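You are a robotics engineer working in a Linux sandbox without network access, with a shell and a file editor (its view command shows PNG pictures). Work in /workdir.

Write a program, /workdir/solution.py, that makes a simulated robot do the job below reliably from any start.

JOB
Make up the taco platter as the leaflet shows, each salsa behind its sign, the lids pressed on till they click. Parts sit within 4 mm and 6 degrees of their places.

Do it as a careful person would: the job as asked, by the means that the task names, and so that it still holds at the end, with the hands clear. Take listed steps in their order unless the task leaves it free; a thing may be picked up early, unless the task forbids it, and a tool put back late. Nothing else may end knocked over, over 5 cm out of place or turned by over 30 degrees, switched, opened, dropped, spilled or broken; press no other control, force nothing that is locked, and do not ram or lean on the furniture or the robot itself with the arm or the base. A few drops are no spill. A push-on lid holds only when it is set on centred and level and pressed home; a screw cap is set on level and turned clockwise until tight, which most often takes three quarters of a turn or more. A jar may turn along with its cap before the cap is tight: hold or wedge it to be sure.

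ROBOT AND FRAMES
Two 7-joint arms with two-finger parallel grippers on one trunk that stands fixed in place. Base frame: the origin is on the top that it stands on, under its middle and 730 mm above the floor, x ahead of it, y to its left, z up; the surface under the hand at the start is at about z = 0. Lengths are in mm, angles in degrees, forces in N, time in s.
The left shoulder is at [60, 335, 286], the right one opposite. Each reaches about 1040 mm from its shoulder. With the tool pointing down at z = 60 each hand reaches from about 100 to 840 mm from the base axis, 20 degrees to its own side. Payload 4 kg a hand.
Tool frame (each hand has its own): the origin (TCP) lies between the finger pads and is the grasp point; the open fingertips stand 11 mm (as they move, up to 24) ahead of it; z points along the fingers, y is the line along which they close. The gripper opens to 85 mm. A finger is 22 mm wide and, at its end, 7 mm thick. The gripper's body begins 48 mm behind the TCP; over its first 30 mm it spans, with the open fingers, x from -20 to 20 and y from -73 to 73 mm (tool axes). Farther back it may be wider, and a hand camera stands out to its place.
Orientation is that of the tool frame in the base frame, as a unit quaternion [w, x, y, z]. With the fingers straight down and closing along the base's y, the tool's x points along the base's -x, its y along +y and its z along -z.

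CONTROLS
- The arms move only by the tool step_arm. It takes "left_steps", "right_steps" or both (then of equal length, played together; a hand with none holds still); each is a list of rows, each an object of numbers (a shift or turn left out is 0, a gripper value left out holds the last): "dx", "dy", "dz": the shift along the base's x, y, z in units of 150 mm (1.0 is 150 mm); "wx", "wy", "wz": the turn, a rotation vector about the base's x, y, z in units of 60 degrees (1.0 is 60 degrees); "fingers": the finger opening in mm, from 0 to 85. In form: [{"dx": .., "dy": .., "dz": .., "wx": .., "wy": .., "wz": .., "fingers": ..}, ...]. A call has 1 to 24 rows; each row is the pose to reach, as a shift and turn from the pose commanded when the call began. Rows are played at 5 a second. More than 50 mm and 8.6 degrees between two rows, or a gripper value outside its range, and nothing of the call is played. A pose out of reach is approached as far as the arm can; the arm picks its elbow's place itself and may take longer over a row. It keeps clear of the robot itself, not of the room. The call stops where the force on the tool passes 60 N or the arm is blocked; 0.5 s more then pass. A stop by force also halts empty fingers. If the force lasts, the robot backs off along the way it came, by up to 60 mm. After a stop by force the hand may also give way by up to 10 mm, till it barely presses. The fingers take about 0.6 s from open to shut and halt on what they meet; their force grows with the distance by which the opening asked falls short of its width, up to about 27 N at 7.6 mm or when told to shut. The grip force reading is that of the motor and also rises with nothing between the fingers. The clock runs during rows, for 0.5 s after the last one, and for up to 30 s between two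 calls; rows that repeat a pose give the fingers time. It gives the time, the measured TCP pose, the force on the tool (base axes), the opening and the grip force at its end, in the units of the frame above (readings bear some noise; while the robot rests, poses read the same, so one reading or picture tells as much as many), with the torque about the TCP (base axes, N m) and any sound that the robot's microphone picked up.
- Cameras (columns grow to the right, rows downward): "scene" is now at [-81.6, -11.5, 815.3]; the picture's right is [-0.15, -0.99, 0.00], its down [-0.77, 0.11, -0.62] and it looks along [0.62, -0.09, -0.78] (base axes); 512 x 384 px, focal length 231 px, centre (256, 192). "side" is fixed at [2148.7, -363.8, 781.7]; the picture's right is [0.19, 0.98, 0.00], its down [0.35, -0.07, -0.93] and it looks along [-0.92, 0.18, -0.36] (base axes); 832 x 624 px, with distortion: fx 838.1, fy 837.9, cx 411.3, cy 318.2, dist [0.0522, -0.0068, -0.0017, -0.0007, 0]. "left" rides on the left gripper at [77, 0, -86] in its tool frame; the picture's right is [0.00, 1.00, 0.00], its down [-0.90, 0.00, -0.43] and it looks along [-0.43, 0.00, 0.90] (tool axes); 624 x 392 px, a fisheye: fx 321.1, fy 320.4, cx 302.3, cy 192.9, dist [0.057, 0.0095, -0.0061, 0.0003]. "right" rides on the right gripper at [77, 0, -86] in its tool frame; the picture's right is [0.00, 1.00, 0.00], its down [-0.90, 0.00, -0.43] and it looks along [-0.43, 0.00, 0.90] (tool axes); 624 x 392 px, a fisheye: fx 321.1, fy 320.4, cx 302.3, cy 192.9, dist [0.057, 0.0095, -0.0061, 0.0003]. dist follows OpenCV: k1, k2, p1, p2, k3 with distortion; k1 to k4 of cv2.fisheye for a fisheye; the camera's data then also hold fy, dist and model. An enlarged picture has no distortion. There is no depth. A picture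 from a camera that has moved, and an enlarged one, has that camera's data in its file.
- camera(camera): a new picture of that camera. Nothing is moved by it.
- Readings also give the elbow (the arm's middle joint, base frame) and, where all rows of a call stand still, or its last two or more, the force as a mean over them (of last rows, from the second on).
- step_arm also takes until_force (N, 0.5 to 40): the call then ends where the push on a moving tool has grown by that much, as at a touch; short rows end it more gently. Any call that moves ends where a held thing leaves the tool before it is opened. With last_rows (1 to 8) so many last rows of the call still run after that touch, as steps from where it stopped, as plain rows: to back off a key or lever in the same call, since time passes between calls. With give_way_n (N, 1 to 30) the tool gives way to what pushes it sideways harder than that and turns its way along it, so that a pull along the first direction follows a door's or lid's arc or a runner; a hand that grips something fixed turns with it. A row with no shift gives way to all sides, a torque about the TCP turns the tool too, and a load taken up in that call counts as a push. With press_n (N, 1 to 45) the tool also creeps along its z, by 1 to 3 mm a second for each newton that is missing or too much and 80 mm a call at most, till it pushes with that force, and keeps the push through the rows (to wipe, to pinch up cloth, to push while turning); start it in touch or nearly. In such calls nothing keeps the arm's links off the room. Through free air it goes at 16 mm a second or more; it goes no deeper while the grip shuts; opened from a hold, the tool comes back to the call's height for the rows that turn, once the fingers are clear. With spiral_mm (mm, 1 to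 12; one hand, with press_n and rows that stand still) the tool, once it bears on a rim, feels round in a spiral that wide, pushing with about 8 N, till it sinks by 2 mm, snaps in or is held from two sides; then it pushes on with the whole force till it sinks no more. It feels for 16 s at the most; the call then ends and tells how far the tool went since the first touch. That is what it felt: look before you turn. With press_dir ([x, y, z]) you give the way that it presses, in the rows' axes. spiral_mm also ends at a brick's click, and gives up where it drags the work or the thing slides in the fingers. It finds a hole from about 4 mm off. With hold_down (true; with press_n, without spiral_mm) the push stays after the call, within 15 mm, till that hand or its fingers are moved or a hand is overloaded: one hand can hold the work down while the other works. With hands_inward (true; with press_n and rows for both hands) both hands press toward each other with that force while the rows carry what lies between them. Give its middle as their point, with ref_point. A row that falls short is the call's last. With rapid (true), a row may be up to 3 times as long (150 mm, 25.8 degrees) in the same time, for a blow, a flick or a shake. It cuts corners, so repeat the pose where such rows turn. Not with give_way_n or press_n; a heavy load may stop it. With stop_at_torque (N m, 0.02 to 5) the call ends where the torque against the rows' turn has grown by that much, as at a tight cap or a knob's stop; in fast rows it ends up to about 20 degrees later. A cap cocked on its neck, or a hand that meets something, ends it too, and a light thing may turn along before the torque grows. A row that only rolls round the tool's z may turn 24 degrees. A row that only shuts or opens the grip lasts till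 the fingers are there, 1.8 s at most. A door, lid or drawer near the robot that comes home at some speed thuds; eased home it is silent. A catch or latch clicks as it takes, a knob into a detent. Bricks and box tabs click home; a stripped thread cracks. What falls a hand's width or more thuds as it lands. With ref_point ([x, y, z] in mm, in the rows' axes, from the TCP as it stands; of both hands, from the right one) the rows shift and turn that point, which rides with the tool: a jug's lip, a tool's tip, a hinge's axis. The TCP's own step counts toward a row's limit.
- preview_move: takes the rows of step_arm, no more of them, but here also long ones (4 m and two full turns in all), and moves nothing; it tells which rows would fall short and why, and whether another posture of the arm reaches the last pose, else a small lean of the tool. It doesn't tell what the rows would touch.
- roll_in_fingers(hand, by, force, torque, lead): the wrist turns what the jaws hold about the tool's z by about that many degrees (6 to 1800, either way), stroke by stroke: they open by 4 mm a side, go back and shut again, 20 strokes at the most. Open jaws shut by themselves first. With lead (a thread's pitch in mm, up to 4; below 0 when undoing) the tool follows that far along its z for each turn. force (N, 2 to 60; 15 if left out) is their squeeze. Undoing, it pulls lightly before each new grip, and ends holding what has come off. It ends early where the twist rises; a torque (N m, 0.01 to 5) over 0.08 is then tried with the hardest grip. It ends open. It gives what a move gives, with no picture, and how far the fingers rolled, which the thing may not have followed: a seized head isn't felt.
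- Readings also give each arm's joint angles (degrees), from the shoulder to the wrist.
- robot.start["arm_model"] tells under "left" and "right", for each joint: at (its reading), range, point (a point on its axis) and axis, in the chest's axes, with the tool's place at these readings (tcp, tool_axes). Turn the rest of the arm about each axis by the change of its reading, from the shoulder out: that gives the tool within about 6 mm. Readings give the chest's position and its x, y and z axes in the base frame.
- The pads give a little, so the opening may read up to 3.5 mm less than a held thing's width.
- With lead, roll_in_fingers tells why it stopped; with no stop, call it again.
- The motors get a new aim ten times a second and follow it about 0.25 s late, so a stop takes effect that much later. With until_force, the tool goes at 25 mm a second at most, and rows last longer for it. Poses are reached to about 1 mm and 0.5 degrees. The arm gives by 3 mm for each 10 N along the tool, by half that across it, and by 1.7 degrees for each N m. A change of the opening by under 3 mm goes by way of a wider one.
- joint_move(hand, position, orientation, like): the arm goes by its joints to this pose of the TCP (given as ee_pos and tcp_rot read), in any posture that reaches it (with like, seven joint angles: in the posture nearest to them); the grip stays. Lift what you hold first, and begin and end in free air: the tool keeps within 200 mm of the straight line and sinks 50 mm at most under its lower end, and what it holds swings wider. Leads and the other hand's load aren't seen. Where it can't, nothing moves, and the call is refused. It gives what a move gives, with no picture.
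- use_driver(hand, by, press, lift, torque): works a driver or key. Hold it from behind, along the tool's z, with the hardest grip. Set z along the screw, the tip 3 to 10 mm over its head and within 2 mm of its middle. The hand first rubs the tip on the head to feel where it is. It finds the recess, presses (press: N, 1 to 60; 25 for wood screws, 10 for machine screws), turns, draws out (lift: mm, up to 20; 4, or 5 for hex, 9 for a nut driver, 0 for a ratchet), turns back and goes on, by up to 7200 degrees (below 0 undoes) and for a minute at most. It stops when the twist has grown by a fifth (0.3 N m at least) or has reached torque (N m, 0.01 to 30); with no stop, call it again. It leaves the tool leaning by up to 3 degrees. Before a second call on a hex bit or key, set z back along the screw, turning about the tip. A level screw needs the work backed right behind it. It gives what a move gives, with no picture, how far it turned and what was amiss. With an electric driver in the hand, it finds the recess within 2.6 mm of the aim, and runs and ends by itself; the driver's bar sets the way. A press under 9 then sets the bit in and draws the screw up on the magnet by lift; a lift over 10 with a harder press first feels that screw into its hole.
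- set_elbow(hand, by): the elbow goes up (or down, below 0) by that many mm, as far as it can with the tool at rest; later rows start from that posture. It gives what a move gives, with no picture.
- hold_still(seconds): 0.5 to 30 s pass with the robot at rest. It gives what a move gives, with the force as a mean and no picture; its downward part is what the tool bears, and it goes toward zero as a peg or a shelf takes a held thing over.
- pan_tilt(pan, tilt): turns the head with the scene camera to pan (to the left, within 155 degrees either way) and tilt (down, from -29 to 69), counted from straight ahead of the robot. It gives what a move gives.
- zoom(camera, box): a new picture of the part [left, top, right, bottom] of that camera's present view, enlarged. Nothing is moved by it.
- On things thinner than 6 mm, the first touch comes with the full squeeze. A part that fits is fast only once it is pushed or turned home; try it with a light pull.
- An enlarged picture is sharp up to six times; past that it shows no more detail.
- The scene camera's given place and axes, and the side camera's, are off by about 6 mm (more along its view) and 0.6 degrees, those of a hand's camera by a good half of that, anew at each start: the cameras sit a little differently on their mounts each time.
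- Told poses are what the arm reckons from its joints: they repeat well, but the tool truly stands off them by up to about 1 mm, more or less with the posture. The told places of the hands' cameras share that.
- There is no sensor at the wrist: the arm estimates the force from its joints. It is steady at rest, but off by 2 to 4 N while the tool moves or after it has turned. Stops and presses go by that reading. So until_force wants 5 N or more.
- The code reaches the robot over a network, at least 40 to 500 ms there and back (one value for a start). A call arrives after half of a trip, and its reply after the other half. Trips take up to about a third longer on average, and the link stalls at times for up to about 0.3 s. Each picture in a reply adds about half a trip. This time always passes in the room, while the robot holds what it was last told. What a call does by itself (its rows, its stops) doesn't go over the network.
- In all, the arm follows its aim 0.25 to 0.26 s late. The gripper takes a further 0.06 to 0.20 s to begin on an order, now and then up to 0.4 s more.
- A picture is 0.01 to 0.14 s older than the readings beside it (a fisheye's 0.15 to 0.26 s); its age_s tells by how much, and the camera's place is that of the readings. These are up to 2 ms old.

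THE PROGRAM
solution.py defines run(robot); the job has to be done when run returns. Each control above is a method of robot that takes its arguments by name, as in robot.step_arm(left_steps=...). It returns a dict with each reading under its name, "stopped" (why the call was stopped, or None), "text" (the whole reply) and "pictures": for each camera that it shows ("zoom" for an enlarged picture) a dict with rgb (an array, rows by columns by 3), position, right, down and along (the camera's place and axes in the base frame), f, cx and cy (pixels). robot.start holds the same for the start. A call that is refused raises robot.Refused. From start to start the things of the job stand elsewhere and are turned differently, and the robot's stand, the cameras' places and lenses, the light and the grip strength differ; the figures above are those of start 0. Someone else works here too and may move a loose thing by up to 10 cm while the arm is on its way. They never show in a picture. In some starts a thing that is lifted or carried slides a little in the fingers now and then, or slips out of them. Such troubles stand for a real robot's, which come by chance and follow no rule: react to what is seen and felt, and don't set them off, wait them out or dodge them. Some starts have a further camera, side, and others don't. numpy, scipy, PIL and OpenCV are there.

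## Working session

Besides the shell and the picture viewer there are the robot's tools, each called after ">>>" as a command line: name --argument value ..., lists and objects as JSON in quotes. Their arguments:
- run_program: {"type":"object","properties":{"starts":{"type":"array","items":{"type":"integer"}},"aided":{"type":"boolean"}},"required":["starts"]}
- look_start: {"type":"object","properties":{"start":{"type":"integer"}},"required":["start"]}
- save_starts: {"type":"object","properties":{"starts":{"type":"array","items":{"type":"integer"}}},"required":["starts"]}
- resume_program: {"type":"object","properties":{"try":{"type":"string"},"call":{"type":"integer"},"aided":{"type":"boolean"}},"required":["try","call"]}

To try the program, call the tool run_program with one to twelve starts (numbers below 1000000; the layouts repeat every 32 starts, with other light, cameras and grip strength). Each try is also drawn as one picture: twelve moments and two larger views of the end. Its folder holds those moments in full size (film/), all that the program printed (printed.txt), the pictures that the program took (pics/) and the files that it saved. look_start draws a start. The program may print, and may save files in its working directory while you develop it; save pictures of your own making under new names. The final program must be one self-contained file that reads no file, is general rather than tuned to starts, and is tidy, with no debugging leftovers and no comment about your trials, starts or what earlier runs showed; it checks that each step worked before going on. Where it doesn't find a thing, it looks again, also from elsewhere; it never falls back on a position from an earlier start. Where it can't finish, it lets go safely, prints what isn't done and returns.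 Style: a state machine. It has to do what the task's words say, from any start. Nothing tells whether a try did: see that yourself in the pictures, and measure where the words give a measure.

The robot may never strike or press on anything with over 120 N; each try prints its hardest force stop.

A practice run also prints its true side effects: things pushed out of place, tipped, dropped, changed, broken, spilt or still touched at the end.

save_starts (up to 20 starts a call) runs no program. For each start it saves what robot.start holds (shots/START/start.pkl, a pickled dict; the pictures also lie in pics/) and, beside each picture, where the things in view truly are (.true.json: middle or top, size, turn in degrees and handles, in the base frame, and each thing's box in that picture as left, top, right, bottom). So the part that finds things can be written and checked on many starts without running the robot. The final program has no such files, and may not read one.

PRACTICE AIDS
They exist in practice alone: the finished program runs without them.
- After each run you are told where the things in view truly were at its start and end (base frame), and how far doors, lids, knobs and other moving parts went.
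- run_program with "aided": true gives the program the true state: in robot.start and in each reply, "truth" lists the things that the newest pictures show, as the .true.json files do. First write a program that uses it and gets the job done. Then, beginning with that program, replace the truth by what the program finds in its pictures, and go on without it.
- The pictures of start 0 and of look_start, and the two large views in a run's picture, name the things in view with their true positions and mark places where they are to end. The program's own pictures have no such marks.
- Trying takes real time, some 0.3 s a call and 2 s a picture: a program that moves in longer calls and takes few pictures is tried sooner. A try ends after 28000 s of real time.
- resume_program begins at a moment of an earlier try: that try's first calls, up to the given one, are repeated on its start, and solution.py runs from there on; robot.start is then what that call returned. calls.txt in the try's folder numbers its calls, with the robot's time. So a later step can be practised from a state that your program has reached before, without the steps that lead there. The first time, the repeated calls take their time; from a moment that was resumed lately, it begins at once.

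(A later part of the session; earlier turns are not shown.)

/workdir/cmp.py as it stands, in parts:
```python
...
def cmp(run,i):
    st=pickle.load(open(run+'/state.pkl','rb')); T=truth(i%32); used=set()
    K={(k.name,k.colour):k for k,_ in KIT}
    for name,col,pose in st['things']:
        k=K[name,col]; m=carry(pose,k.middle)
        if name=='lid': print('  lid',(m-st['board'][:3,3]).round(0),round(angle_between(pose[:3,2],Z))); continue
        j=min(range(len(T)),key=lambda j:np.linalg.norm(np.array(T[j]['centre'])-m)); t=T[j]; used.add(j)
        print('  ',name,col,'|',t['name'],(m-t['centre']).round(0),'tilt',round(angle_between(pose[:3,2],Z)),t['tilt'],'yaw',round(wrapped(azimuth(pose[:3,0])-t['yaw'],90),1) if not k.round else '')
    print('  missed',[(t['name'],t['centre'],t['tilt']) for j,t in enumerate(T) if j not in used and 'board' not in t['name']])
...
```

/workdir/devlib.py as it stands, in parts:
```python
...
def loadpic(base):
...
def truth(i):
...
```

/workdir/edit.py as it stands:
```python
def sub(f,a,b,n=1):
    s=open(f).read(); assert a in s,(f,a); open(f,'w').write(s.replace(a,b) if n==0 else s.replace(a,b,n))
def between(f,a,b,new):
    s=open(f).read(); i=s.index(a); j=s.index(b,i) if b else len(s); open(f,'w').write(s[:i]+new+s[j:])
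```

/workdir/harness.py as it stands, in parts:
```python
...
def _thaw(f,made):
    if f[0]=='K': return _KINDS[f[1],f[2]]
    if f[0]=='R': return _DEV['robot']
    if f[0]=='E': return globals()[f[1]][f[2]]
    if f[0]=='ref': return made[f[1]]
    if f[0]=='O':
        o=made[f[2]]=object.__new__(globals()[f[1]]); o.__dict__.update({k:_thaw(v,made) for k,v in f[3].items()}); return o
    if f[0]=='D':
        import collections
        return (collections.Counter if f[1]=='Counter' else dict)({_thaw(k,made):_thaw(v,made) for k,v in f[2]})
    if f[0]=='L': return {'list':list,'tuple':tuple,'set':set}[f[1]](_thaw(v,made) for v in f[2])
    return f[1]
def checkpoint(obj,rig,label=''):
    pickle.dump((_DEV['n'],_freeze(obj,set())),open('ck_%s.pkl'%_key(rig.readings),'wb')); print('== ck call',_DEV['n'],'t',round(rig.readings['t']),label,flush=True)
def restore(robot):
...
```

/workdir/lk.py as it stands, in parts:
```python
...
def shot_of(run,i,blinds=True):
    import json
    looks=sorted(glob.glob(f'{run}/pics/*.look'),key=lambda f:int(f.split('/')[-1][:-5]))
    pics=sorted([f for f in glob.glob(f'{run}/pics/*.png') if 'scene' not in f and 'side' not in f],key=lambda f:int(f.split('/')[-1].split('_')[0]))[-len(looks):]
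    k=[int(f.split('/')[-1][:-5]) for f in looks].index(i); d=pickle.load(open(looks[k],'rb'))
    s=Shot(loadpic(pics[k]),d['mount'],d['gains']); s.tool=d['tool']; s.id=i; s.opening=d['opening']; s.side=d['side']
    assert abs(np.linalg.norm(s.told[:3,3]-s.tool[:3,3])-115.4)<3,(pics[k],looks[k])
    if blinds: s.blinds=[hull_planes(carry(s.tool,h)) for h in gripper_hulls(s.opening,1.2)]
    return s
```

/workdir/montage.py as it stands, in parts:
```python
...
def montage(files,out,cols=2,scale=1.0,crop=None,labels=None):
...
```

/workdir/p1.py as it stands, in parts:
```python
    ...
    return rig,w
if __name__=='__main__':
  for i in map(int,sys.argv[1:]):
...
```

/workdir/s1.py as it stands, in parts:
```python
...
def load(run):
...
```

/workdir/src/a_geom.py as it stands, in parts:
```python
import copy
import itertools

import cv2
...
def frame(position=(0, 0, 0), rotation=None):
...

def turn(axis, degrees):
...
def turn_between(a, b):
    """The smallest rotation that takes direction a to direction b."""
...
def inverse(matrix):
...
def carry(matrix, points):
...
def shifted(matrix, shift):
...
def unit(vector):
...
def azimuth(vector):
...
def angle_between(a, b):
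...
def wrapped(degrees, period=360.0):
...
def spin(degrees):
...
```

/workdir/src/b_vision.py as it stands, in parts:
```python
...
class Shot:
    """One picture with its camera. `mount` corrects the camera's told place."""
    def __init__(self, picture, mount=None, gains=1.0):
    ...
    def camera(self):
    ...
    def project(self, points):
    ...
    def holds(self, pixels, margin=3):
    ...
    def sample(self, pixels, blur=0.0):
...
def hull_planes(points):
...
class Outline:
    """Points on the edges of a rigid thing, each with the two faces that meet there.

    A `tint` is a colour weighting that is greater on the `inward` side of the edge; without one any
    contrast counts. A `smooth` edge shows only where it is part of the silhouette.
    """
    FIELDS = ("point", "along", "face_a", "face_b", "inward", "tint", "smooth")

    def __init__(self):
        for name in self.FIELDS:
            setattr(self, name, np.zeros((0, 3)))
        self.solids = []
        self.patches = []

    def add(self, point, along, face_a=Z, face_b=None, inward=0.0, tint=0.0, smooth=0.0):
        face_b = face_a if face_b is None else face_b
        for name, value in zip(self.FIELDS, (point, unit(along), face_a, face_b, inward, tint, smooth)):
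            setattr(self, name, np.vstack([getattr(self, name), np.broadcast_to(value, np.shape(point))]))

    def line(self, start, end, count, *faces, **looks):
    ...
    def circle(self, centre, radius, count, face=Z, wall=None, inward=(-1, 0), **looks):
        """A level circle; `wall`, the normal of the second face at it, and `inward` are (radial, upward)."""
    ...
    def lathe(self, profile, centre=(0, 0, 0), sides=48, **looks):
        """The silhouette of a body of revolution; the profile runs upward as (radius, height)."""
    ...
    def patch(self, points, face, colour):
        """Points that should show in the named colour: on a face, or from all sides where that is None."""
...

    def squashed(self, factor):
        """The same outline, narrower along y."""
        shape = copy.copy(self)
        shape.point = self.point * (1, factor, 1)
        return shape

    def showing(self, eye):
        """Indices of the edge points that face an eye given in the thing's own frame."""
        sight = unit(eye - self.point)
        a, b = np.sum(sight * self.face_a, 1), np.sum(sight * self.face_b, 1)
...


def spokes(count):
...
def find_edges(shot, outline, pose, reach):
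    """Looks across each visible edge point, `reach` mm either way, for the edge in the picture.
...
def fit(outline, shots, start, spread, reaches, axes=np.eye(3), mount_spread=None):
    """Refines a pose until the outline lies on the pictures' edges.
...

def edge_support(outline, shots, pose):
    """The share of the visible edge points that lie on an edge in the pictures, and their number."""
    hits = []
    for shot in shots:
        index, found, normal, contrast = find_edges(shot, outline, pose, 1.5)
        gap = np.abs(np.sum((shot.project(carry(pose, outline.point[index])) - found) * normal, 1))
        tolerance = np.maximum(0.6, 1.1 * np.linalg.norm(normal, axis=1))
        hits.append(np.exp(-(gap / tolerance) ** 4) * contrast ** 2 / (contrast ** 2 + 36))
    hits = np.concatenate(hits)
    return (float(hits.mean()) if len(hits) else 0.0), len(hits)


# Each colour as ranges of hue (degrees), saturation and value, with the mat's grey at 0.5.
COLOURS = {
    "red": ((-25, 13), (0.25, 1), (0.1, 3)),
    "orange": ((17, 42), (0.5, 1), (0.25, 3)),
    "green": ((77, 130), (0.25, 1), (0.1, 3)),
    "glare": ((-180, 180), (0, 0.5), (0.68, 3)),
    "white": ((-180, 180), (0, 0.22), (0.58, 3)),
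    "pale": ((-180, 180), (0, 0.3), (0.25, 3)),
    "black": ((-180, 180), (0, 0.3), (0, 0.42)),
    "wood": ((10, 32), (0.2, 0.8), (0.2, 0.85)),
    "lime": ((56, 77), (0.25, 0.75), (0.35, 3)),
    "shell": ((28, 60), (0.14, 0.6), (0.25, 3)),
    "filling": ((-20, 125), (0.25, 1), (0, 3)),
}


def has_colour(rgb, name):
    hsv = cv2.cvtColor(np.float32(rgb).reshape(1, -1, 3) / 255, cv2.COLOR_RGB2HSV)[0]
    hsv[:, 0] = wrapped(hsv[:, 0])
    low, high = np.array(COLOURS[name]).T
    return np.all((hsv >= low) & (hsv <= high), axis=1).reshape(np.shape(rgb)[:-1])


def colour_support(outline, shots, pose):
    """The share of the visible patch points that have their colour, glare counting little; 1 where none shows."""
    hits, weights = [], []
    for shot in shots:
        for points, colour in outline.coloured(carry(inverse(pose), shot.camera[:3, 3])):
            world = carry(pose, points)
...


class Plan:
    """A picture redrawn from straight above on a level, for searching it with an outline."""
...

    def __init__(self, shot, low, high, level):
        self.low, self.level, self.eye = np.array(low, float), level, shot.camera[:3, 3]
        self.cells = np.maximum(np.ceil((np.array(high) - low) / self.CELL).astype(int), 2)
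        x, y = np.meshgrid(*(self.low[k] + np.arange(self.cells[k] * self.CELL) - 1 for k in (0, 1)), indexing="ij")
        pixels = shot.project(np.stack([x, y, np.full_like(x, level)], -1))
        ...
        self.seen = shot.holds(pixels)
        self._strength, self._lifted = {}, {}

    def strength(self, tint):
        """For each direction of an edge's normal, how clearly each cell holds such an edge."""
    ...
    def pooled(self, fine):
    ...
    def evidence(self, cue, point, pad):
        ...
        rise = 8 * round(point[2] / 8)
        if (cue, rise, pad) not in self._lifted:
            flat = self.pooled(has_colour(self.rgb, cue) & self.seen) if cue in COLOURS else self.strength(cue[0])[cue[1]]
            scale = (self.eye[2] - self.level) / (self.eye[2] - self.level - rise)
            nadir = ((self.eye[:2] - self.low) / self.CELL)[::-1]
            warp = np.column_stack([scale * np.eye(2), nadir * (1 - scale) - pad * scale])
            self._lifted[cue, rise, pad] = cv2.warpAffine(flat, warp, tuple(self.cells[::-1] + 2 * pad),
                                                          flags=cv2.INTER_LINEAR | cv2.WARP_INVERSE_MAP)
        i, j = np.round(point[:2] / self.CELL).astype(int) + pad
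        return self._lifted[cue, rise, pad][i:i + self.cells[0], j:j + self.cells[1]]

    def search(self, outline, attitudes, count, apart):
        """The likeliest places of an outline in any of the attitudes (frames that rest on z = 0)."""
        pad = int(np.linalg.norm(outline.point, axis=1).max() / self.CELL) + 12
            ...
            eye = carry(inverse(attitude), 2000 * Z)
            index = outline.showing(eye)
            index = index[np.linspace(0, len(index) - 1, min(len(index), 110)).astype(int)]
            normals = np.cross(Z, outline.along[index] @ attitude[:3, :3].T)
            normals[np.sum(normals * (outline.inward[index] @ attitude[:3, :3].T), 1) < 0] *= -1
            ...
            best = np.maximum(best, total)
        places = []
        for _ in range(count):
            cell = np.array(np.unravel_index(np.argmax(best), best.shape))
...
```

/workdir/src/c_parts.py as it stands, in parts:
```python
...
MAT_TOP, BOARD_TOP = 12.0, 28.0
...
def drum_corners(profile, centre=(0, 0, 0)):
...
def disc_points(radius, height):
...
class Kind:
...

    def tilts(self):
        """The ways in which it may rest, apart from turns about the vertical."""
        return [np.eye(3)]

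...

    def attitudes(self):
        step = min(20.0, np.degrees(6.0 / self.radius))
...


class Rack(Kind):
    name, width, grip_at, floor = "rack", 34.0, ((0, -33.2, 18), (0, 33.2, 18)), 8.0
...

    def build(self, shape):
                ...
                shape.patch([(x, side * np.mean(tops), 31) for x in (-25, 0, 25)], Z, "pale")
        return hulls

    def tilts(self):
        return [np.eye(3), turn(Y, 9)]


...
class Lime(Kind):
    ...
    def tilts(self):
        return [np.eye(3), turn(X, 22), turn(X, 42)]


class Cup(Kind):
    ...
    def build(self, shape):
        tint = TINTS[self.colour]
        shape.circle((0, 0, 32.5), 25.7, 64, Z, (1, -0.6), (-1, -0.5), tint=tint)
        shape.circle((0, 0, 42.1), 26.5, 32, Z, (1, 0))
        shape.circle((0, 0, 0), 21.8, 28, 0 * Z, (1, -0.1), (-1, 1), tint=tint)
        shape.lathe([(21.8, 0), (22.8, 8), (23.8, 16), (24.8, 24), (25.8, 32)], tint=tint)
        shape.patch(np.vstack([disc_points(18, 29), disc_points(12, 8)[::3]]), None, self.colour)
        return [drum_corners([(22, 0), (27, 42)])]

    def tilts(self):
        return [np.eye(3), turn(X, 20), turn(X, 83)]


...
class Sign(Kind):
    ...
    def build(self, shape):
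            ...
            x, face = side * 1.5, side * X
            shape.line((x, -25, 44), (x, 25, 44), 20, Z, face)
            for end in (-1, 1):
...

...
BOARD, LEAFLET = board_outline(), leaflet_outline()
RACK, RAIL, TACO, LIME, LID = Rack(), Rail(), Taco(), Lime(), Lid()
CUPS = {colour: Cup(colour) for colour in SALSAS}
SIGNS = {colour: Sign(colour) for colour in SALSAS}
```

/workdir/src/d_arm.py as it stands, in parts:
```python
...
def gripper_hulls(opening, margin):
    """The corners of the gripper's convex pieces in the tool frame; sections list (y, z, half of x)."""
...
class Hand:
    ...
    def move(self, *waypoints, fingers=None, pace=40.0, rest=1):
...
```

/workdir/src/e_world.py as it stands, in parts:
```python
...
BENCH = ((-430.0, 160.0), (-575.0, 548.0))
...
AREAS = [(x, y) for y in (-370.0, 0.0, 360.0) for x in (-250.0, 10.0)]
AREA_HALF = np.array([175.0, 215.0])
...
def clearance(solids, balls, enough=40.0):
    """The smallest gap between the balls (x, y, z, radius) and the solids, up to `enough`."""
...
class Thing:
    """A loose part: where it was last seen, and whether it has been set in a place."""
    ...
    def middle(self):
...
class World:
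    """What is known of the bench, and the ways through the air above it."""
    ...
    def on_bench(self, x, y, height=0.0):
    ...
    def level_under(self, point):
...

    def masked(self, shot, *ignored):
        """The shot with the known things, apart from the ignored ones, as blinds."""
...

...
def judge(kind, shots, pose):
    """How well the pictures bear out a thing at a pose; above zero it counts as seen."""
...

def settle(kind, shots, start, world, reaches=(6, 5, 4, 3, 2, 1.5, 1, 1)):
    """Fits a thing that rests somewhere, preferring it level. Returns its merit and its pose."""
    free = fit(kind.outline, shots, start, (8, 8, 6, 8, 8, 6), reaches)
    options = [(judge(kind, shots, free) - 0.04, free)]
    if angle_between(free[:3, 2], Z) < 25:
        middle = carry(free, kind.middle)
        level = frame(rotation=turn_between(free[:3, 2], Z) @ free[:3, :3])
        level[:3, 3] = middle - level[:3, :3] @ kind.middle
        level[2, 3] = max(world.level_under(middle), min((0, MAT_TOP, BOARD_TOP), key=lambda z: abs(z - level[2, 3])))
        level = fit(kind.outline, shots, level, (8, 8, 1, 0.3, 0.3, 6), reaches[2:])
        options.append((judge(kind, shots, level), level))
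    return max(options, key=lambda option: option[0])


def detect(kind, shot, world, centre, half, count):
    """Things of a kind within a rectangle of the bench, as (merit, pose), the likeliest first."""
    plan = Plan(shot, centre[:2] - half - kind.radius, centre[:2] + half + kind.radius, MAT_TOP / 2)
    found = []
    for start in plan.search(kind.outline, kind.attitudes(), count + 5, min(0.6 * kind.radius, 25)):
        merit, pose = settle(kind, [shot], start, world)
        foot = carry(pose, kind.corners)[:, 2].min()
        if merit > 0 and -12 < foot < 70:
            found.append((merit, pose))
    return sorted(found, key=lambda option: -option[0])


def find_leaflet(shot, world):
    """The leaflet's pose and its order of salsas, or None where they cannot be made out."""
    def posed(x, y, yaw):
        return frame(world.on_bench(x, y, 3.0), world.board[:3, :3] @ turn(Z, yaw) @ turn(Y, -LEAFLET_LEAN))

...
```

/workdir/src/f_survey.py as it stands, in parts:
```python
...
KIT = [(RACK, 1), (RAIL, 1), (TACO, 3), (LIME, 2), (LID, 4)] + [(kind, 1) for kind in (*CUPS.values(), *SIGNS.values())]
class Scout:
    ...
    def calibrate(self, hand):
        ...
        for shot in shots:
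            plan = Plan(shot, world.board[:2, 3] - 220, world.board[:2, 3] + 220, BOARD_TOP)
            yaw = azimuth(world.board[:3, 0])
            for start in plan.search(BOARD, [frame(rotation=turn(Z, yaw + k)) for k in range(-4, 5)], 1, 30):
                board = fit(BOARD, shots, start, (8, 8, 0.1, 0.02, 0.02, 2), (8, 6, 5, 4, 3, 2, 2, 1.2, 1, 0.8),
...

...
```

```bash
cd /workdir && cat > s2.py <<'E'
from s1 import *
from montage import montage
ims=[];lab=[]
for r,name in (('007_start12','orange salsa cup'),('007_start3','orange salsa cup'),('007_start30','red salsa sign'),('007_start3','red salsa sign'),('007_start30','red salsa cup'),('007_start12','red salsa cup'),('007_start12','green salsa cup'),('007_start20','white salsa cup'),('007_start20','orange salsa cup'),('007_start20','red salsa cup')):
    w,S=load('runs/'+r); t=[t for t in truth(int(r.split('start')[1])) if t['name']==name][0]; c=np.array(t['centre'])
    s=min(S,key=lambda s:np.linalg.norm(s.project(c)-312)); u=s.project(c).round().astype(int)
    im=np.pad(np.clip(s.rgb,0,255).astype(np.uint8),((60,60),(60,60),(0,0)))[u[1]:u[1]+120,u[0]:u[0]+120]
    print(r,name,[cv2.cvtColor(np.float32(s.sample(s.project((c+d)[None]),1.0))[None]/255,cv2.COLOR_RGB2HSV)[0,0].round(2).tolist() for d in ((0,0,10),(0,10,20),(-10,-10,10))])
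    ims.append(im[:,:,::-1].copy()); lab.append(r[4:]+name[:3])
montage(ims,'view/a.png',5,2.6,labels=lab)
E
python s2.py | sed 's/\([0-9]\.[0-9][0-9]\)[0-9]*/\1/g'
```

```text
007_start12 orange salsa cup [[28.43, 0.73, 0.72], [32.20, 0.93, 0.69], [30.09, 0.81, 0.68]]
007_start3 orange salsa cup [[19.98, 0.27, 1.02], [21.32, 0.37, 0.97], [21.56, 0.40, 0.99]]
007_start30 red salsa sign [[4.44, 0.40, 0.46], [2.82, 0.52, 0.50], [60.02, 0.00, 0.37]]
007_start3 red salsa sign [[5.09, 0.31, 0.50], [3.16, 0.51, 0.52], [325.60, 0.0, 0.38]]
007_start30 red salsa cup [[357.97, 0.25, 0.83], [358.66, 0.28, 0.76], [262.92, 0.03, 0.97]]
007_start12 red salsa cup [[5.36, 0.74, 0.58], [5.88, 0.75, 0.60], [5.76, 0.75, 0.60]]
007_start12 green salsa cup [[90.01, 0.23, 0.75], [92.41, 0.20, 0.76], [82.29, 0.07, 1.01]]
007_start20 white salsa cup [[85.68, 0.05, 1.0], [80.69, 0.05, 0.99], [81.77, 0.05, 0.91]]
007_start20 orange salsa cup [[33.43, 0.88, 0.80], [33.11, 0.87, 0.79], [33.00, 0.87, 0.77]]
007_start20 red salsa cup [[6.03, 0.77, 0.54], [7.23, 0.80, 0.5], [5.94, 0.79, 0.56]]
```

View /workdir/view/a.png

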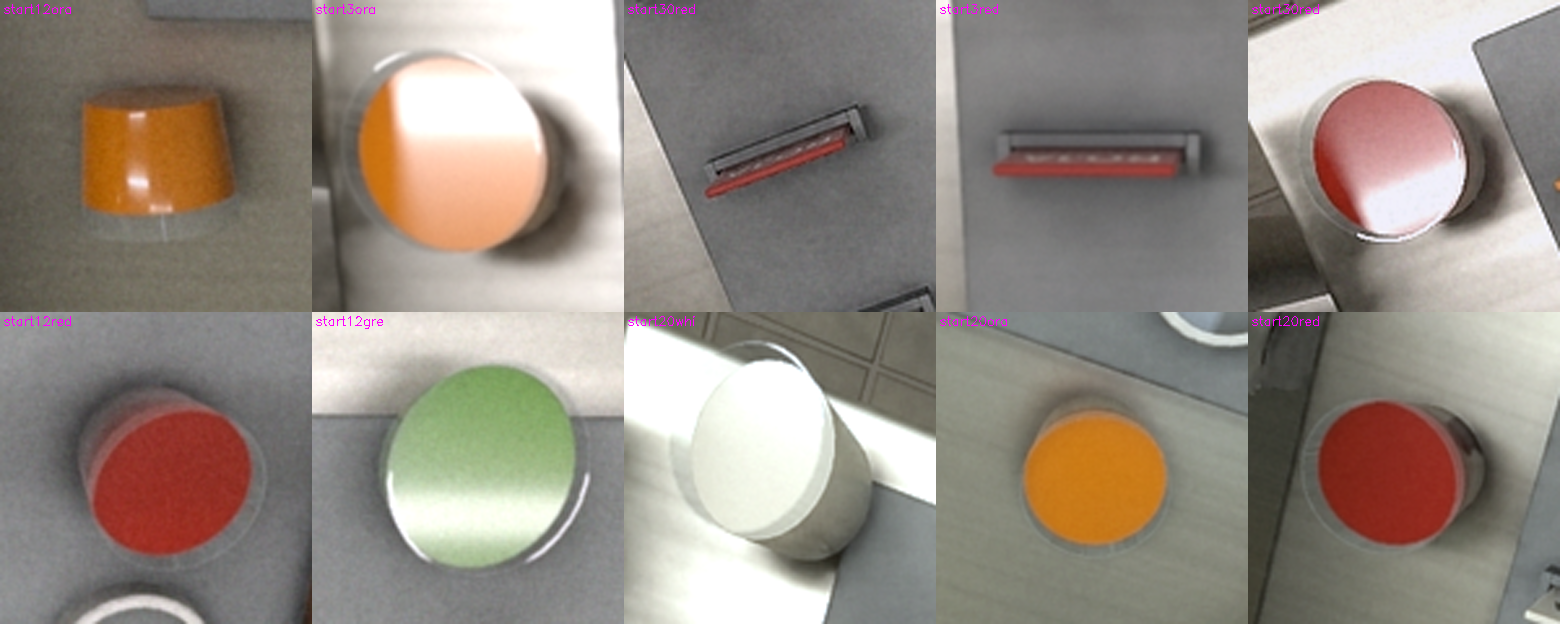

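```bash
cd /workdir && python - <<'E'
from edit import *
f='src/b_vision.py'
sub(f,'''    contrast counts. A `smooth` edge shows only where it is part of the silhouette.
    """
    FIELDS = ("point", "along", "face_a", "face_b", "inward", "tint", "smooth")
''','''    contrast counts. A `smooth` edge shows only where it is part of the silhouette. An edge can be
    counted on only while the line of sight is at least `faint` degrees off the thing's z.
    """
    FIELDS = ("point", "along", "face_a", "face_b", "inward", "tint", "smooth", "faint")
''')
sub(f,'tint=0.0, smooth=0.0):','tint=0.0, smooth=0.0, faint=0.0):')
sub(f,'inward, tint, smooth)):','inward, tint, smooth, faint)):')
sub(f,'''    def showing(self, eye):''','''    def distinct(self, eye, index):
        return np.abs(unit(eye)[2]) <= np.cos(np.radians(self.faint[index, 0]))

    def showing(self, eye):''')
between(f,'def edge_support','def colour_support','''def edge_support(outline, shots, pose):
    """The share of the visible edge points that lie on an edge in the pictures, and their number.

    Edges of each direction weigh about the same, so that one long line does not make a match.
    """
    hits, weights = [], []
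    for shot in shots:
        matches = find_edges(shot, outline, pose, 1.5)
        sure = outline.distinct(carry(inverse(pose), shot.camera[:3, 3]), matches[0])
        index, found, normal, contrast = (part[sure] for part in matches)
        gap = np.abs(np.sum((shot.project(carry(pose, outline.point[index])) - found) * normal, 1))
        tolerance = np.maximum(0.6, 1.1 * np.linalg.norm(normal, axis=1))
        hits.extend(np.exp(-(gap / tolerance) ** 4) * contrast ** 2 / (contrast ** 2 + 36))
        weights.extend(1 / (8 + ((unit(normal) @ unit(normal).T) ** 8).sum(1)))
    return (float(np.average(hits, weights=weights)) if hits else 0.0), len(hits)


# Each colour as boxes of hue (degrees), saturation and value, with the mat's grey at 0.5.
COLOURS = {
    "red": [((-25, 13), (0.25, 1), (0.1, 3)), ((-25, 10), (0.14, 1), (0.7, 3))],
    "orange": [((17, 42), (0.6, 1), (0.3, 3)), ((15, 34), (0.2, 1), (0.8, 3))],
    "green": [((77, 130), (0.25, 1), (0.1, 3)), ((77, 130), (0.15, 1), (0.65, 3))],
    "white": [((-180, 180), (0, 0.22), (0.58, 3))],
    "glare": [((-180, 180), (0, 0.2), (0.8, 3))],
    "pale": [((-180, 180), (0, 0.3), (0.25, 3))],
    "black": [((-180, 180), (0, 0.3), (0, 0.42))],
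    "wood": [((10, 32), (0.2, 0.8), (0.2, 0.85))],
    "lime": [((56, 77), (0.25, 0.75), (0.35, 3))],
    "shell": [((28, 60), (0.14, 0.6), (0.25, 3))],
    "filling": [((-20, 125), (0.25, 1), (0, 3))],
}


def has_colour(rgb, name):
    hsv = cv2.cvtColor(np.float32(rgb).reshape(1, -1, 3) / 255, cv2.COLOR_RGB2HSV)[0]
    hsv[:, 0] = wrapped(hsv[:, 0])
    inside = [np.all((hsv >= low) & (hsv <= high), axis=1) for low, high in np.array(COLOURS[name]).transpose(0, 2, 1)]
    return np.any(inside, axis=0).reshape(np.shape(rgb)[:-1])


''')
sub(f,'''            index = outline.showing(eye)
''','''            index = outline.showing(eye)
            index = index[outline.distinct(eye, index)]
''')
sub(f,'''    def search(self, outline, attitudes, count, apart):
        """The likeliest places of an outline in any of the attitudes (frames that rest on z = 0)."""''','''    def search(self, outline, attitudes, apart):
        """Yields the likeliest places of an outline in any of the attitudes (frames that rest on z = 0)."""''')
between(f,'        places = []\n',None,'''        least = max(0.06, 0.3 * best.max())
        while best.max() > least:
            cell = np.array(np.unravel_index(np.argmax(best), best.shape))
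            yield shifted(attitudes[choice[tuple(cell)]], np.r_[self.low + cell * self.CELL, self.level])
            cv2.circle(best, (int(cell[1]), int(cell[0])), int(apart / self.CELL), -1.0, -1)
''')
f='src/c_parts.py'
between(f,'        shape.circle((0, 0, 32.5), 25.7, 64','        return [drum_corners([(22, 0), (27, 42)])]','''        shape.circle((0, 0, 32.5), 25.7, 64, Z, (1, -0.6), (-1, -0.5), tint=tint)
        shape.circle((0, 0, 42.1), 26.5, 32, Z, (1, 0), faint=90)
        shape.circle((0, 0, 0), 21.8, 28, 0 * Z, (1, -0.1), (-1, 1), tint=tint, faint=50)
        shape.lathe([(21.8 + z / 8, z) for z in range(0, 33, 4)], tint=tint, faint=50)
        shape.patch(disc_points(19, 32.5), Z, self.colour)
        for out in spokes(12):
            shape.patch([23 * out + 10 * Z, 24 * out + 22 * Z], out - 0.8 * Z, self.colour)
''')
f='src/f_survey.py'
sub(f,"for start in plan.search(BOARD, [frame(rotation=turn(Z, yaw + k)) for k in range(-4, 5)], 1, 30):","for start in itertools.islice(plan.search(BOARD, [spin(yaw + k) for k in range(-4, 5)], 30), 1):")
f='src/e_world.py'
between(f,'def detect','def find_leaflet','''def detect(kind, shot, world, centre, half, count):
    """New things of a kind within a rectangle of the bench, as (merit, pose)."""
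    plan = Plan(shot, centre[:2] - half - kind.radius, centre[:2] + half + kind.radius, MAT_TOP / 2)
    solids = world.solids()
    starts = (start for start in plan.search(kind.outline, kind.attitudes(), min(0.6 * kind.radius, 25))
              if world.vacant(Thing(kind, start), solids))
    found = [settle(kind, [world.masked(shot)], start, world) for start in itertools.islice(starts, count + 3)]
    return [(merit, pose) for merit, pose in found if merit > 0 and -12 < carry(pose, kind.corners)[:, 2].min() < 70]


''')
sub(f,'''    def masked(self''','''    def vacant(self, thing, solids):
        """Whether a thing would lie on the bench and clear of the solids."""
        x, y, _ = carry(inverse(self.board), thing.middle)
        core = np.r_[thing.middle[:2], max(thing.middle[2], self.level_under(thing.middle) + 8), 0.0]
        return BENCH[0][0] < x < BENCH[0][1] and BENCH[1][0] < y < BENCH[1][1] and clearance(solids, core[None]) > 2

    def masked(self''')
E
cat > s1.py <<'E'
# offline survey test on early runs
from geofit import *
from devlib import truth
import time
np.set_printoptions(suppress=True,precision=2,linewidth=200)
def load(run):
    st=pickle.load(open(run+'/state.pkl','rb')); L=pickle.load(open(run+'/looks.pkl','rb'))
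    pics=sorted([f for f in glob.glob(f'{run}/pics/*.png') if not f.split('/')[-1].startswith('000')])
    S=[]
    for f,l in list(zip(pics,L))[-6:]:
        s=Shot(loadpic(f),st['mount'][l['side']],st['gains'][l['side']]); s.tool=l['tool']; s.file=f
        s.blinds=[hull_planes(carry(s.tool,h)) for h in gripper_hulls(l['opening'],1.2)]; S.append(s)
    w=World(st['board']); w.leaflet=st['leaflet']; return w,S
def report(w,S,T):
    t0=time.time(); line=[]
    for k,n in KIT:
        found=[]
        for s,(x,y) in zip(S,AREAS): found+=detect(k,s,w,w.on_bench(x,y,MAT_TOP),AREA_HALF,n)
        tr=[];fa=[];left=n
        for m,p in sorted(found,key=lambda f:-f[0]):
            th=Thing(k,p); mid=th.middle; t=min(T,key=lambda t:np.linalg.norm(mid-t['centre'])); d=mid-t['centre']
            ok=np.linalg.norm(d)<16 and (k.colour or '') in t['name'] and k.name in t['name'] or k is LID
            if not w.vacant(th,w.solids()): continue
            if left: w.things.append(th); left-=1; tr.append('%s%.2f'%('' if ok else 'WRONG',m)+('' if k is LID or np.linalg.norm(d)<4 else str(d.round(0))))
            else: fa.append('%.2f@%d,%d'%(m,mid[0],mid[1]))
        line.append('%s%s %s%s%s'%((k.colour or '')[:1],k.name,' '.join(tr),' MISS'*left,' (%s)'%' '.join(fa[:2]) if fa else ''))
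    print('  ',' | '.join(line),'time',round(time.time()-t0))
if __name__=='__main__':
    for r in ('007_start12','007_start20','007_start3','007_start30'):
        print(r); w,S=load('runs/'+r); report(w,S,truth(int(r.split('start')[1])))
E
python s1.py
```

```text
007_start12
   rack 0.29 (0.23@356,-253) | rail 0.26 | taco 0.54[2. 3. 7.] 0.22 0.14[ 3.  4. -4.] | lime 0.51 0.43[0. 1. 4.] | lid 0.44 0.44 0.44 0.44 | rcup 0.30 | gcup 0.35 | ocup  MISS | wcup 0.59 | rsign 0.52 | gsign 0.42 | osign 0.53 | wsign 0.54 time 40
007_start20
   rack 0.47 (0.32@441,-251 0.22@441,-185) | rail 0.28 | taco 0.29 0.16 0.15 | lime 0.50 0.45 | lid 0.45 0.45 0.45 0.45 | rcup 0.50 | gcup 0.56 | ocup 0.55 | wcup 0.22 (0.21@442,404 0.20@521,404) | rsign 0.37 | gsign 0.50 | osign 0.54 | wsign 0.54 (0.09@752,511 0.00@734,480) time 39
007_start3
   rack 0.36 | rail 0.28 | taco 0.39 0.32 0.29 | lime 0.54 0.52 | lid 0.45 0.45 0.44 0.44 | rcup 0.45 | gcup WRONG0.39[  6.  10. -11.] | ocup 0.10[-1. -5. 12.] | wcup 0.57 | rsign 0.06 | gsign 0.49 | osign 0.54 | wsign 0.54 time 52
007_start30
   rack 0.49 (0.44@479,-449 0.18@479,-383) | rail 0.36 | taco 0.46 0.38 0.25 | lime 0.52 0.52 | lid 0.45 0.45 0.45 0.45 | rcup 0.14[-3. -5. 12.] | gcup 0.49 | ocup  MISS | wcup 0.60 | rsign  MISS | gsign 0.49 | osign 0.36 | wsign 0.40 (0.28@494,-385 0.16@567,419) time 51
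```

```bash
cd /workdir && cat > s2.py <<'E'
from s1 import *
from montage import montage
ims=[];lab=[]
for r,name in (('007_start12','orange salsa cup'),('007_start30','orange salsa cup'),('007_start30','red salsa sign'),('007_start3','red salsa sign'),('007_start30','red salsa cup'),('007_start3','orange salsa cup'),('007_start20','white salsa cup'),('007_start12','red salsa cup')):
    w,S=load('runs/'+r); t=[t for t in truth(int(r.split('start')[1])) if t['name']==name][0]; c=np.array(t['centre'])
    k=(CUPS if 'cup' in name else SIGNS)[name.split()[0]]
    s=min(S,key=lambda s:np.linalg.norm(s.project(c)-312)); u=s.project(c).round().astype(int)
    plan=Plan(s,c[:2]-60,c[:2]+60,6); st=next(plan.search(k.outline,k.attitudes(),20),None)
    if st is None: print(r,name,'no start'); continue
    m,p=settle(k,[s],st,w)
    print(r,name,'start',(carry(st,k.middle)-c).round(),round(angle_between(st[:3,2],Z)),'fit',(carry(p,k.middle)-c).round(),round(angle_between(p[:3,2],Z)),round(m,2),np.round(edge_support(k.outline,[s],p),2),round(colour_support(k.outline,[s],p),2))
    im=cv2.resize(np.pad(np.clip(s.rgb,0,255).astype(np.uint8),((50,50),(50,50),(0,0)))[u[1]:u[1]+100,u[0]:u[0]+100][:,:,::-1].copy(),None,fx=3.6,fy=3.6,interpolation=cv2.INTER_CUBIC)
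    for v in s.project(carry(p,k.outline.point[k.outline.showing(carry(inverse(p),s.camera[:3,3]))])): cv2.circle(im,tuple(int(a) for a in (v-u+50.5)*3.6),1,(255,0,255),-1)
    ims.append(im); lab.append(r[4:]+name[:3])
montage(ims,'view/a.png',4,1,labels=lab)
E
python s2.py
```

```text
007_start12 orange salsa cup start [12. -3.  9.] 20 fit [ 5. -3.  9.] 0 -0.1 [ 0.3 64. ] 0.78
007_start30 orange salsa cup start [12. -6.  9.] 20 fit [12. -6.  8.] 24 -0.17 [ 0.27 64.  ] 0.94
007_start30 red salsa sign start [ 0.  0. -6.] 0 fit [-0. -0.  0.] 0 0.46 [ 0.91 48.  ] 1.0
007_start3 red salsa sign start [ 0.  0. -6.] 0 fit [ 2.  0. -0.] 0 0.06 [ 0.51 48.  ] 0.75
007_start30 red salsa cup start [-3. -3. 12.] 20 fit [-3. -5. 12.] 0 0.14 [ 0.54 64.  ] 0.91
007_start3 orange salsa cup start [ 0. -3. 12.] 20 fit [-2. -5. 12.] 0 0.08 [ 0.48 64.  ] 0.93
007_start20 white salsa cup start [ 0. -3.  6.] 20 fit [ 1. -0.  1.] 20 0.23 [ 0.67 64.  ] 1.0
007_start12 red salsa cup start [-3. -3. -6.] 0 fit [-0. -1. -0.] 0 0.3 [ 0.7 64. ] 1.0
```

View /workdir/view/a.png

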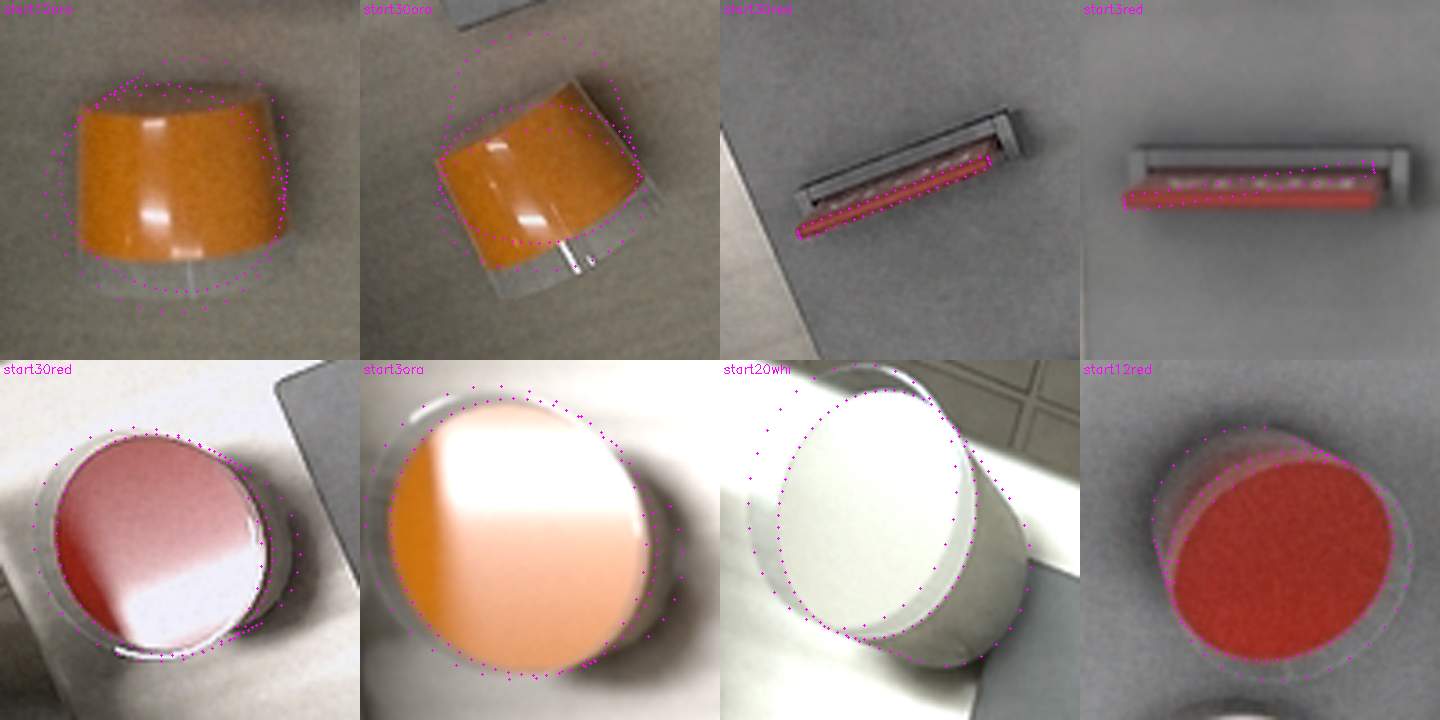

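```bash
cd /workdir && python - <<'E'
from edit import *
sub('src/a_geom.py','import copy\nimport itertools\n','import collections\nimport copy\nimport enum\nimport heapq\nimport itertools\n')
f='src/b_vision.py'
sub(f,'''    def __init__(self, shot, low, high, level):
        self.low, self.level, self.eye = np.array(low, float), level, shot.camera[:3, 3]
        self.cells = np.maximum(np.ceil((np.array(high) - low) / self.CELL).astype(int), 2)
''','''    def __init__(self, shot, centre, half, level):
        self.shot, self.low, self.level, self.eye = shot, centre[:2] - half, level, shot.camera[:3, 3]
        self.cells = np.ceil(np.full(2, 2.0) * half / self.CELL).astype(int)
''')
sub(f,'''        """Yields the likeliest places of an outline in any of the attitudes (frames that rest on z = 0)."""
''','''        """Yields (score, shot, pose) for the likeliest places of an outline in attitudes that rest on z = 0."""
''')
sub(f,'''            yield shifted(attitudes[choice[tuple(cell)]], np.r_[self.low + cell * self.CELL, self.level])
''','''            place = np.r_[self.low + cell * self.CELL, self.level]
            yield best.max(), self.shot, shifted(attitudes[choice[tuple(cell)]], place)
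''')
sub(f,'''        self._strength, self._lifted = {}, {}
''','''        self._strength, self._maps = {}, {}
''')
sub(f,'''        if (cue, rise, pad) not in self._lifted:
            flat = self.pooled(has_colour(self.rgb, cue) & self.seen) if cue in COLOURS else self.strength(cue[0])[cue[1]]
''','''        if cue in COLOURS and cue not in self._maps:
            self._maps[cue] = self.pooled(has_colour(self.rgb, cue) & self.seen)
        if (cue, rise, pad) not in self._maps:
            flat = self._maps[cue] if cue in COLOURS else self.strength(cue[0])[cue[1]]
''')
sub(f,'self._lifted[cue, rise, pad] = cv2.warpAffine(flat, warp, tuple(self.cells[::-1] + 2 * pad),\n                                                          flags','self._maps[cue, rise, pad] = cv2.warpAffine(flat, warp, tuple(self.cells[::-1] + 2 * pad),\n                                                        flags')
sub(f,'return self._lifted[cue','return self._maps[cue')
sub(f,'''    def squashed(self, factor):''','''    def move(self, matrix):
        self.point = carry(matrix, self.point)
        for name in ("along", "face_a", "face_b", "inward"):
            setattr(self, name, getattr(self, name) @ matrix[:3, :3].T)
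        self.solids = [planes @ inverse(matrix) for planes in self.solids]
        self.patches = [(carry(matrix, points), matrix[:3, :3] @ face, colour) for points, face, colour in self.patches]

    def squashed(self, factor):''')
f='src/c_parts.py'
between(f,'    def attitudes(self):','class Rack','''    def attitudes(self, tilt):
        """Its poses all round the vertical when it rests at the origin with a tilt."""
        upright = tilt[2, 2] > 0.999
        step = 15.0 if self.round else min(6.0, np.degrees(6.0 / self.radius))
        found = []
        for yaw in [0.0] if upright and self.round else np.arange(0, 180 if upright else 360, step):
            rotation = turn(Z, yaw) @ tilt
            middle = rotation @ self.middle
            found.append(frame((-middle[0], -middle[1], -(self.corners @ rotation[2]).min()), rotation))
        return found


''')
sub(f,'shape.line((x, -25, 44), (x, 25, 44), 20, Z, face)','shape.line((x, -25, 44), (x, 25, 44), 20, Z, face, inward=-face - 0.5 * Z, tint=tint)')
sub(f,'''    def tilts(self):
        return [np.eye(3), turn(Y, 9)]
''','')
sub(f,'''        return hulls



''','''        return hulls


''')
sub(f,'return [np.eye(3), turn(X, 22), turn(X, 42)]','return [np.eye(3), turn(X, 38)]')
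sub(f,'return [np.eye(3), turn(X, 20), turn(X, 83)]','return [np.eye(3), turn(X, 83)]')
f='src/e_world.py'
between(f,'def settle','def find_leaflet','''def settle(kind, shots, start, world, reaches=(6, 5, 4, 3, 2, 1.5, 1, 1)):
    """Fits a thing that rests somewhere, preferring it level on the bench. Returns its merit and its pose."""
    free = fit(kind.outline, shots, start, (8, 8, 6, 10, 10, 6), reaches)
    options = [(judge(kind, shots, free) - 0.04, free)]
    if angle_between(free[:3, 2], Z) < 25:
        top = carry(free, kind.height * Z)
        sight, expected = top - shots[-1].camera[:3, 3], world.level_under(top)
        for level in {expected, min((0.0, MAT_TOP, BOARD_TOP), key=lambda z: abs(z - free[2, 3]))}:
            foot = top + sight * (level + kind.height - top[2]) / sight[2] - kind.height * Z
            if abs(level - free[2, 3]) < 18:
                pose = frame(foot, turn_between(free[:3, 2], Z) @ free[:3, :3])
                pose = fit(kind.outline, shots, pose, (8, 8, 0.7, 0.3, 0.3, 6), reaches[2:])
                options.append((judge(kind, shots, pose) - 0.02 * (level != expected), pose))
    return max(options, key=lambda option: option[0])


def detect(kind, plans, world, count, solids):
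    """The likeliest things of a kind that the plans show clear of the solids, as (merit, pose)."""
    found = []
    for tilt in kind.tilts():
        searches = [plan.search(kind.outline, kind.attitudes(tilt), min(0.6 * kind.radius, 25)) for plan in plans]
        starts = ((shot, start) for _, shot, start in heapq.merge(*searches, key=lambda option: -option[0])
                  if world.vacant(Thing(kind, start), solids))
        found += [settle(kind, [shot], start, world) for shot, start in itertools.islice(starts, 2 * count + 2)]
    found = [(merit, pose) for merit, pose in found if merit > 0 and -12 < carry(pose, kind.corners)[:, 2].min() < 90]
    return sorted(found, key=lambda option: -option[0])


''')
between(f,'    def vacant','    def masked','''    def vacant(self, thing, solids):
        """Whether a thing would lie on the bench with its core clear of the solids."""
        x, y, _ = carry(inverse(self.board), thing.middle)
        low = max(carry(thing.pose, thing.kind.corners)[:, 2].min(), self.level_under(thing.middle)) + 8
        core = np.array([(*thing.middle[:2], z, 0.0) for z in (low, max(low, thing.middle[2]))])
        return BENCH[0][0] < x < BENCH[0][1] and BENCH[1][0] < y < BENCH[1][1] and clearance(solids, core) > 1

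''')
f='src/f_survey.py'
sub(f,"Plan(shot, world.board[:2, 3] - 220, world.board[:2, 3] + 220, BOARD_TOP)","Plan(shot, world.board[:3, 3], 220.0, BOARD_TOP)")
sub(f,"for start in itertools.islice(plan.search(BOARD","for _, _, start in itertools.islice(plan.search(BOARD")
sub('s1.py','''        found=[]
        for s,(x,y) in zip(S,AREAS): found+=detect(k,s,w,w.on_bench(x,y,MAT_TOP),AREA_HALF,n)
''','''        found=detect(k,plans,w,n,w.solids())
''')
sub('s1.py','t0=time.time(); line=[]','t0=time.time(); line=[]; plans=[Plan(s,w.on_bench(x,y,MAT_TOP),AREA_HALF+60,6) for s,(x,y) in zip(S,AREAS)]')
E
python s1.py
```

```text
007_start12
   rack 0.29 | rail 0.26 | taco 0.54[2. 3. 7.] 0.22 0.14[ 3.  4. -4.] | lime 0.50 0.43[0. 1. 4.] | lid 0.44 0.44 0.44 0.44 | rcup 0.44[-3. -4. -6.] | gcup 0.35 | ocup 0.23[ 2. -0.  7.] | wcup 0.59 | rsign 0.39 | gsign 0.51 | osign 0.52 | wsign 0.54 time 16
007_start20
   rack 0.47 (0.22@441,-185) | rail 0.24 | taco 0.29 0.16 0.15 | lime 0.50 0.45 | lid 0.45 0.45 0.45 0.45 | rcup 0.49 | gcup 0.56 | ocup 0.55 | wcup 0.03[5. 9. 0.] | rsign 0.51 | gsign 0.52 | osign 0.53 | wsign 0.54 time 14
007_start3
   rack 0.36 | rail 0.28 | taco 0.39 0.32 0.29 | lime 0.54 0.52 | lid 0.45 0.45 0.44 0.44 | rcup 0.44 | gcup 0.51 | ocup 0.41 | wcup 0.57 | rsign 0.52 | gsign 0.52 | osign 0.53 | wsign 0.54 (0.33@725,-510) time 18
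007_start30
   rack 0.49 (0.10@479,-381) | rail 0.28 | taco 0.46 0.38 0.25 | lime 0.52 0.52 | lid 0.45 0.45 0.45 0.45 | rcup 0.25 | gcup 0.48 | ocup  MISS | wcup 0.60 | rsign 0.52 | gsign 0.50 | osign 0.48 | wsign 0.40 (0.31@494,-339 0.12@402,-75) time 17
```

```bash
cd /workdir && cat > s2.py <<'E'
from s1 import *
from montage import montage
ims=[];lab=[]
for r,name in (('007_start12','orange salsa cup'),('007_start30','orange salsa cup')):
  w,S=load('runs/'+r); t=[t for t in truth(int(r.split('start')[1])) if t['name']==name][0]; c=np.array(t['centre'])
  k=(CUPS if 'cup' in name else SIGNS)[name.split()[0]]
  for s in S[-2:]:
    u=s.project(c).round().astype(int)
    if not s.holds(u): continue
    plan=Plan(s,c,60,6)
    for sc,_,st in itertools.islice(plan.search(k.outline,k.attitudes(k.tilts()[1]),20),1):
      m,p=settle(k,[s],st,w)
      print(r,name,'start %.2f'%sc,(carry(st,k.middle)-c).round(),round(azimuth(st[:3,2])),'fit',(carry(p,k.middle)-c).round(),round(angle_between(p[:3,2],Z)),round(azimuth(p[:3,2])),round(m,2),np.round(edge_support(k.outline,[s],p),2),round(colour_support(k.outline,[s],p),2))
      im=cv2.resize(np.pad(np.clip(s.rgb,0,255).astype(np.uint8),((50,50),(50,50),(0,0)))[u[1]:u[1]+100,u[0]:u[0]+100][:,:,::-1].copy(),None,fx=3.6,fy=3.6,interpolation=cv2.INTER_CUBIC)
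      for q,col in ((st,(255,255,0)),(p,(255,0,255))):
        for v in s.project(carry(q,k.outline.point[k.outline.showing(carry(inverse(q),s.camera[:3,3]))])): cv2.circle(im,tuple(int(a) for a in (v-u+50.5)*3.6),1,col,-1)
      ims.append(im); lab.append(r[4:]+name[:3])
montage(ims,'view/a.png',4,1,labels=lab)
E
python s2.py
```

```text
007_start12 orange salsa cup start 0.39 [3. 0. 6.] 180 fit [ 3. -0.  8.] 84 -180 0.23 [ 0.67 61.  ] 0.83
007_start12 orange salsa cup start 0.29 [ 36. -21.   6.] -90 fit [ 38. -20.   5.] 87 -87 -1.07 [ 0.1 85. ] 0.21
007_start30 orange salsa cup start 0.37 [ 0. -3.  6.] -165 fit [ 2. -3.  6.] 84 -172 -1.04 [ 0.74 54.  ] 0.83
007_start30 orange salsa cup start 0.28 [27.  0.  6.] 0 fit [26. -2.  9.] 75 1 -0.78 [ 0.21 64.  ] 0.33
```

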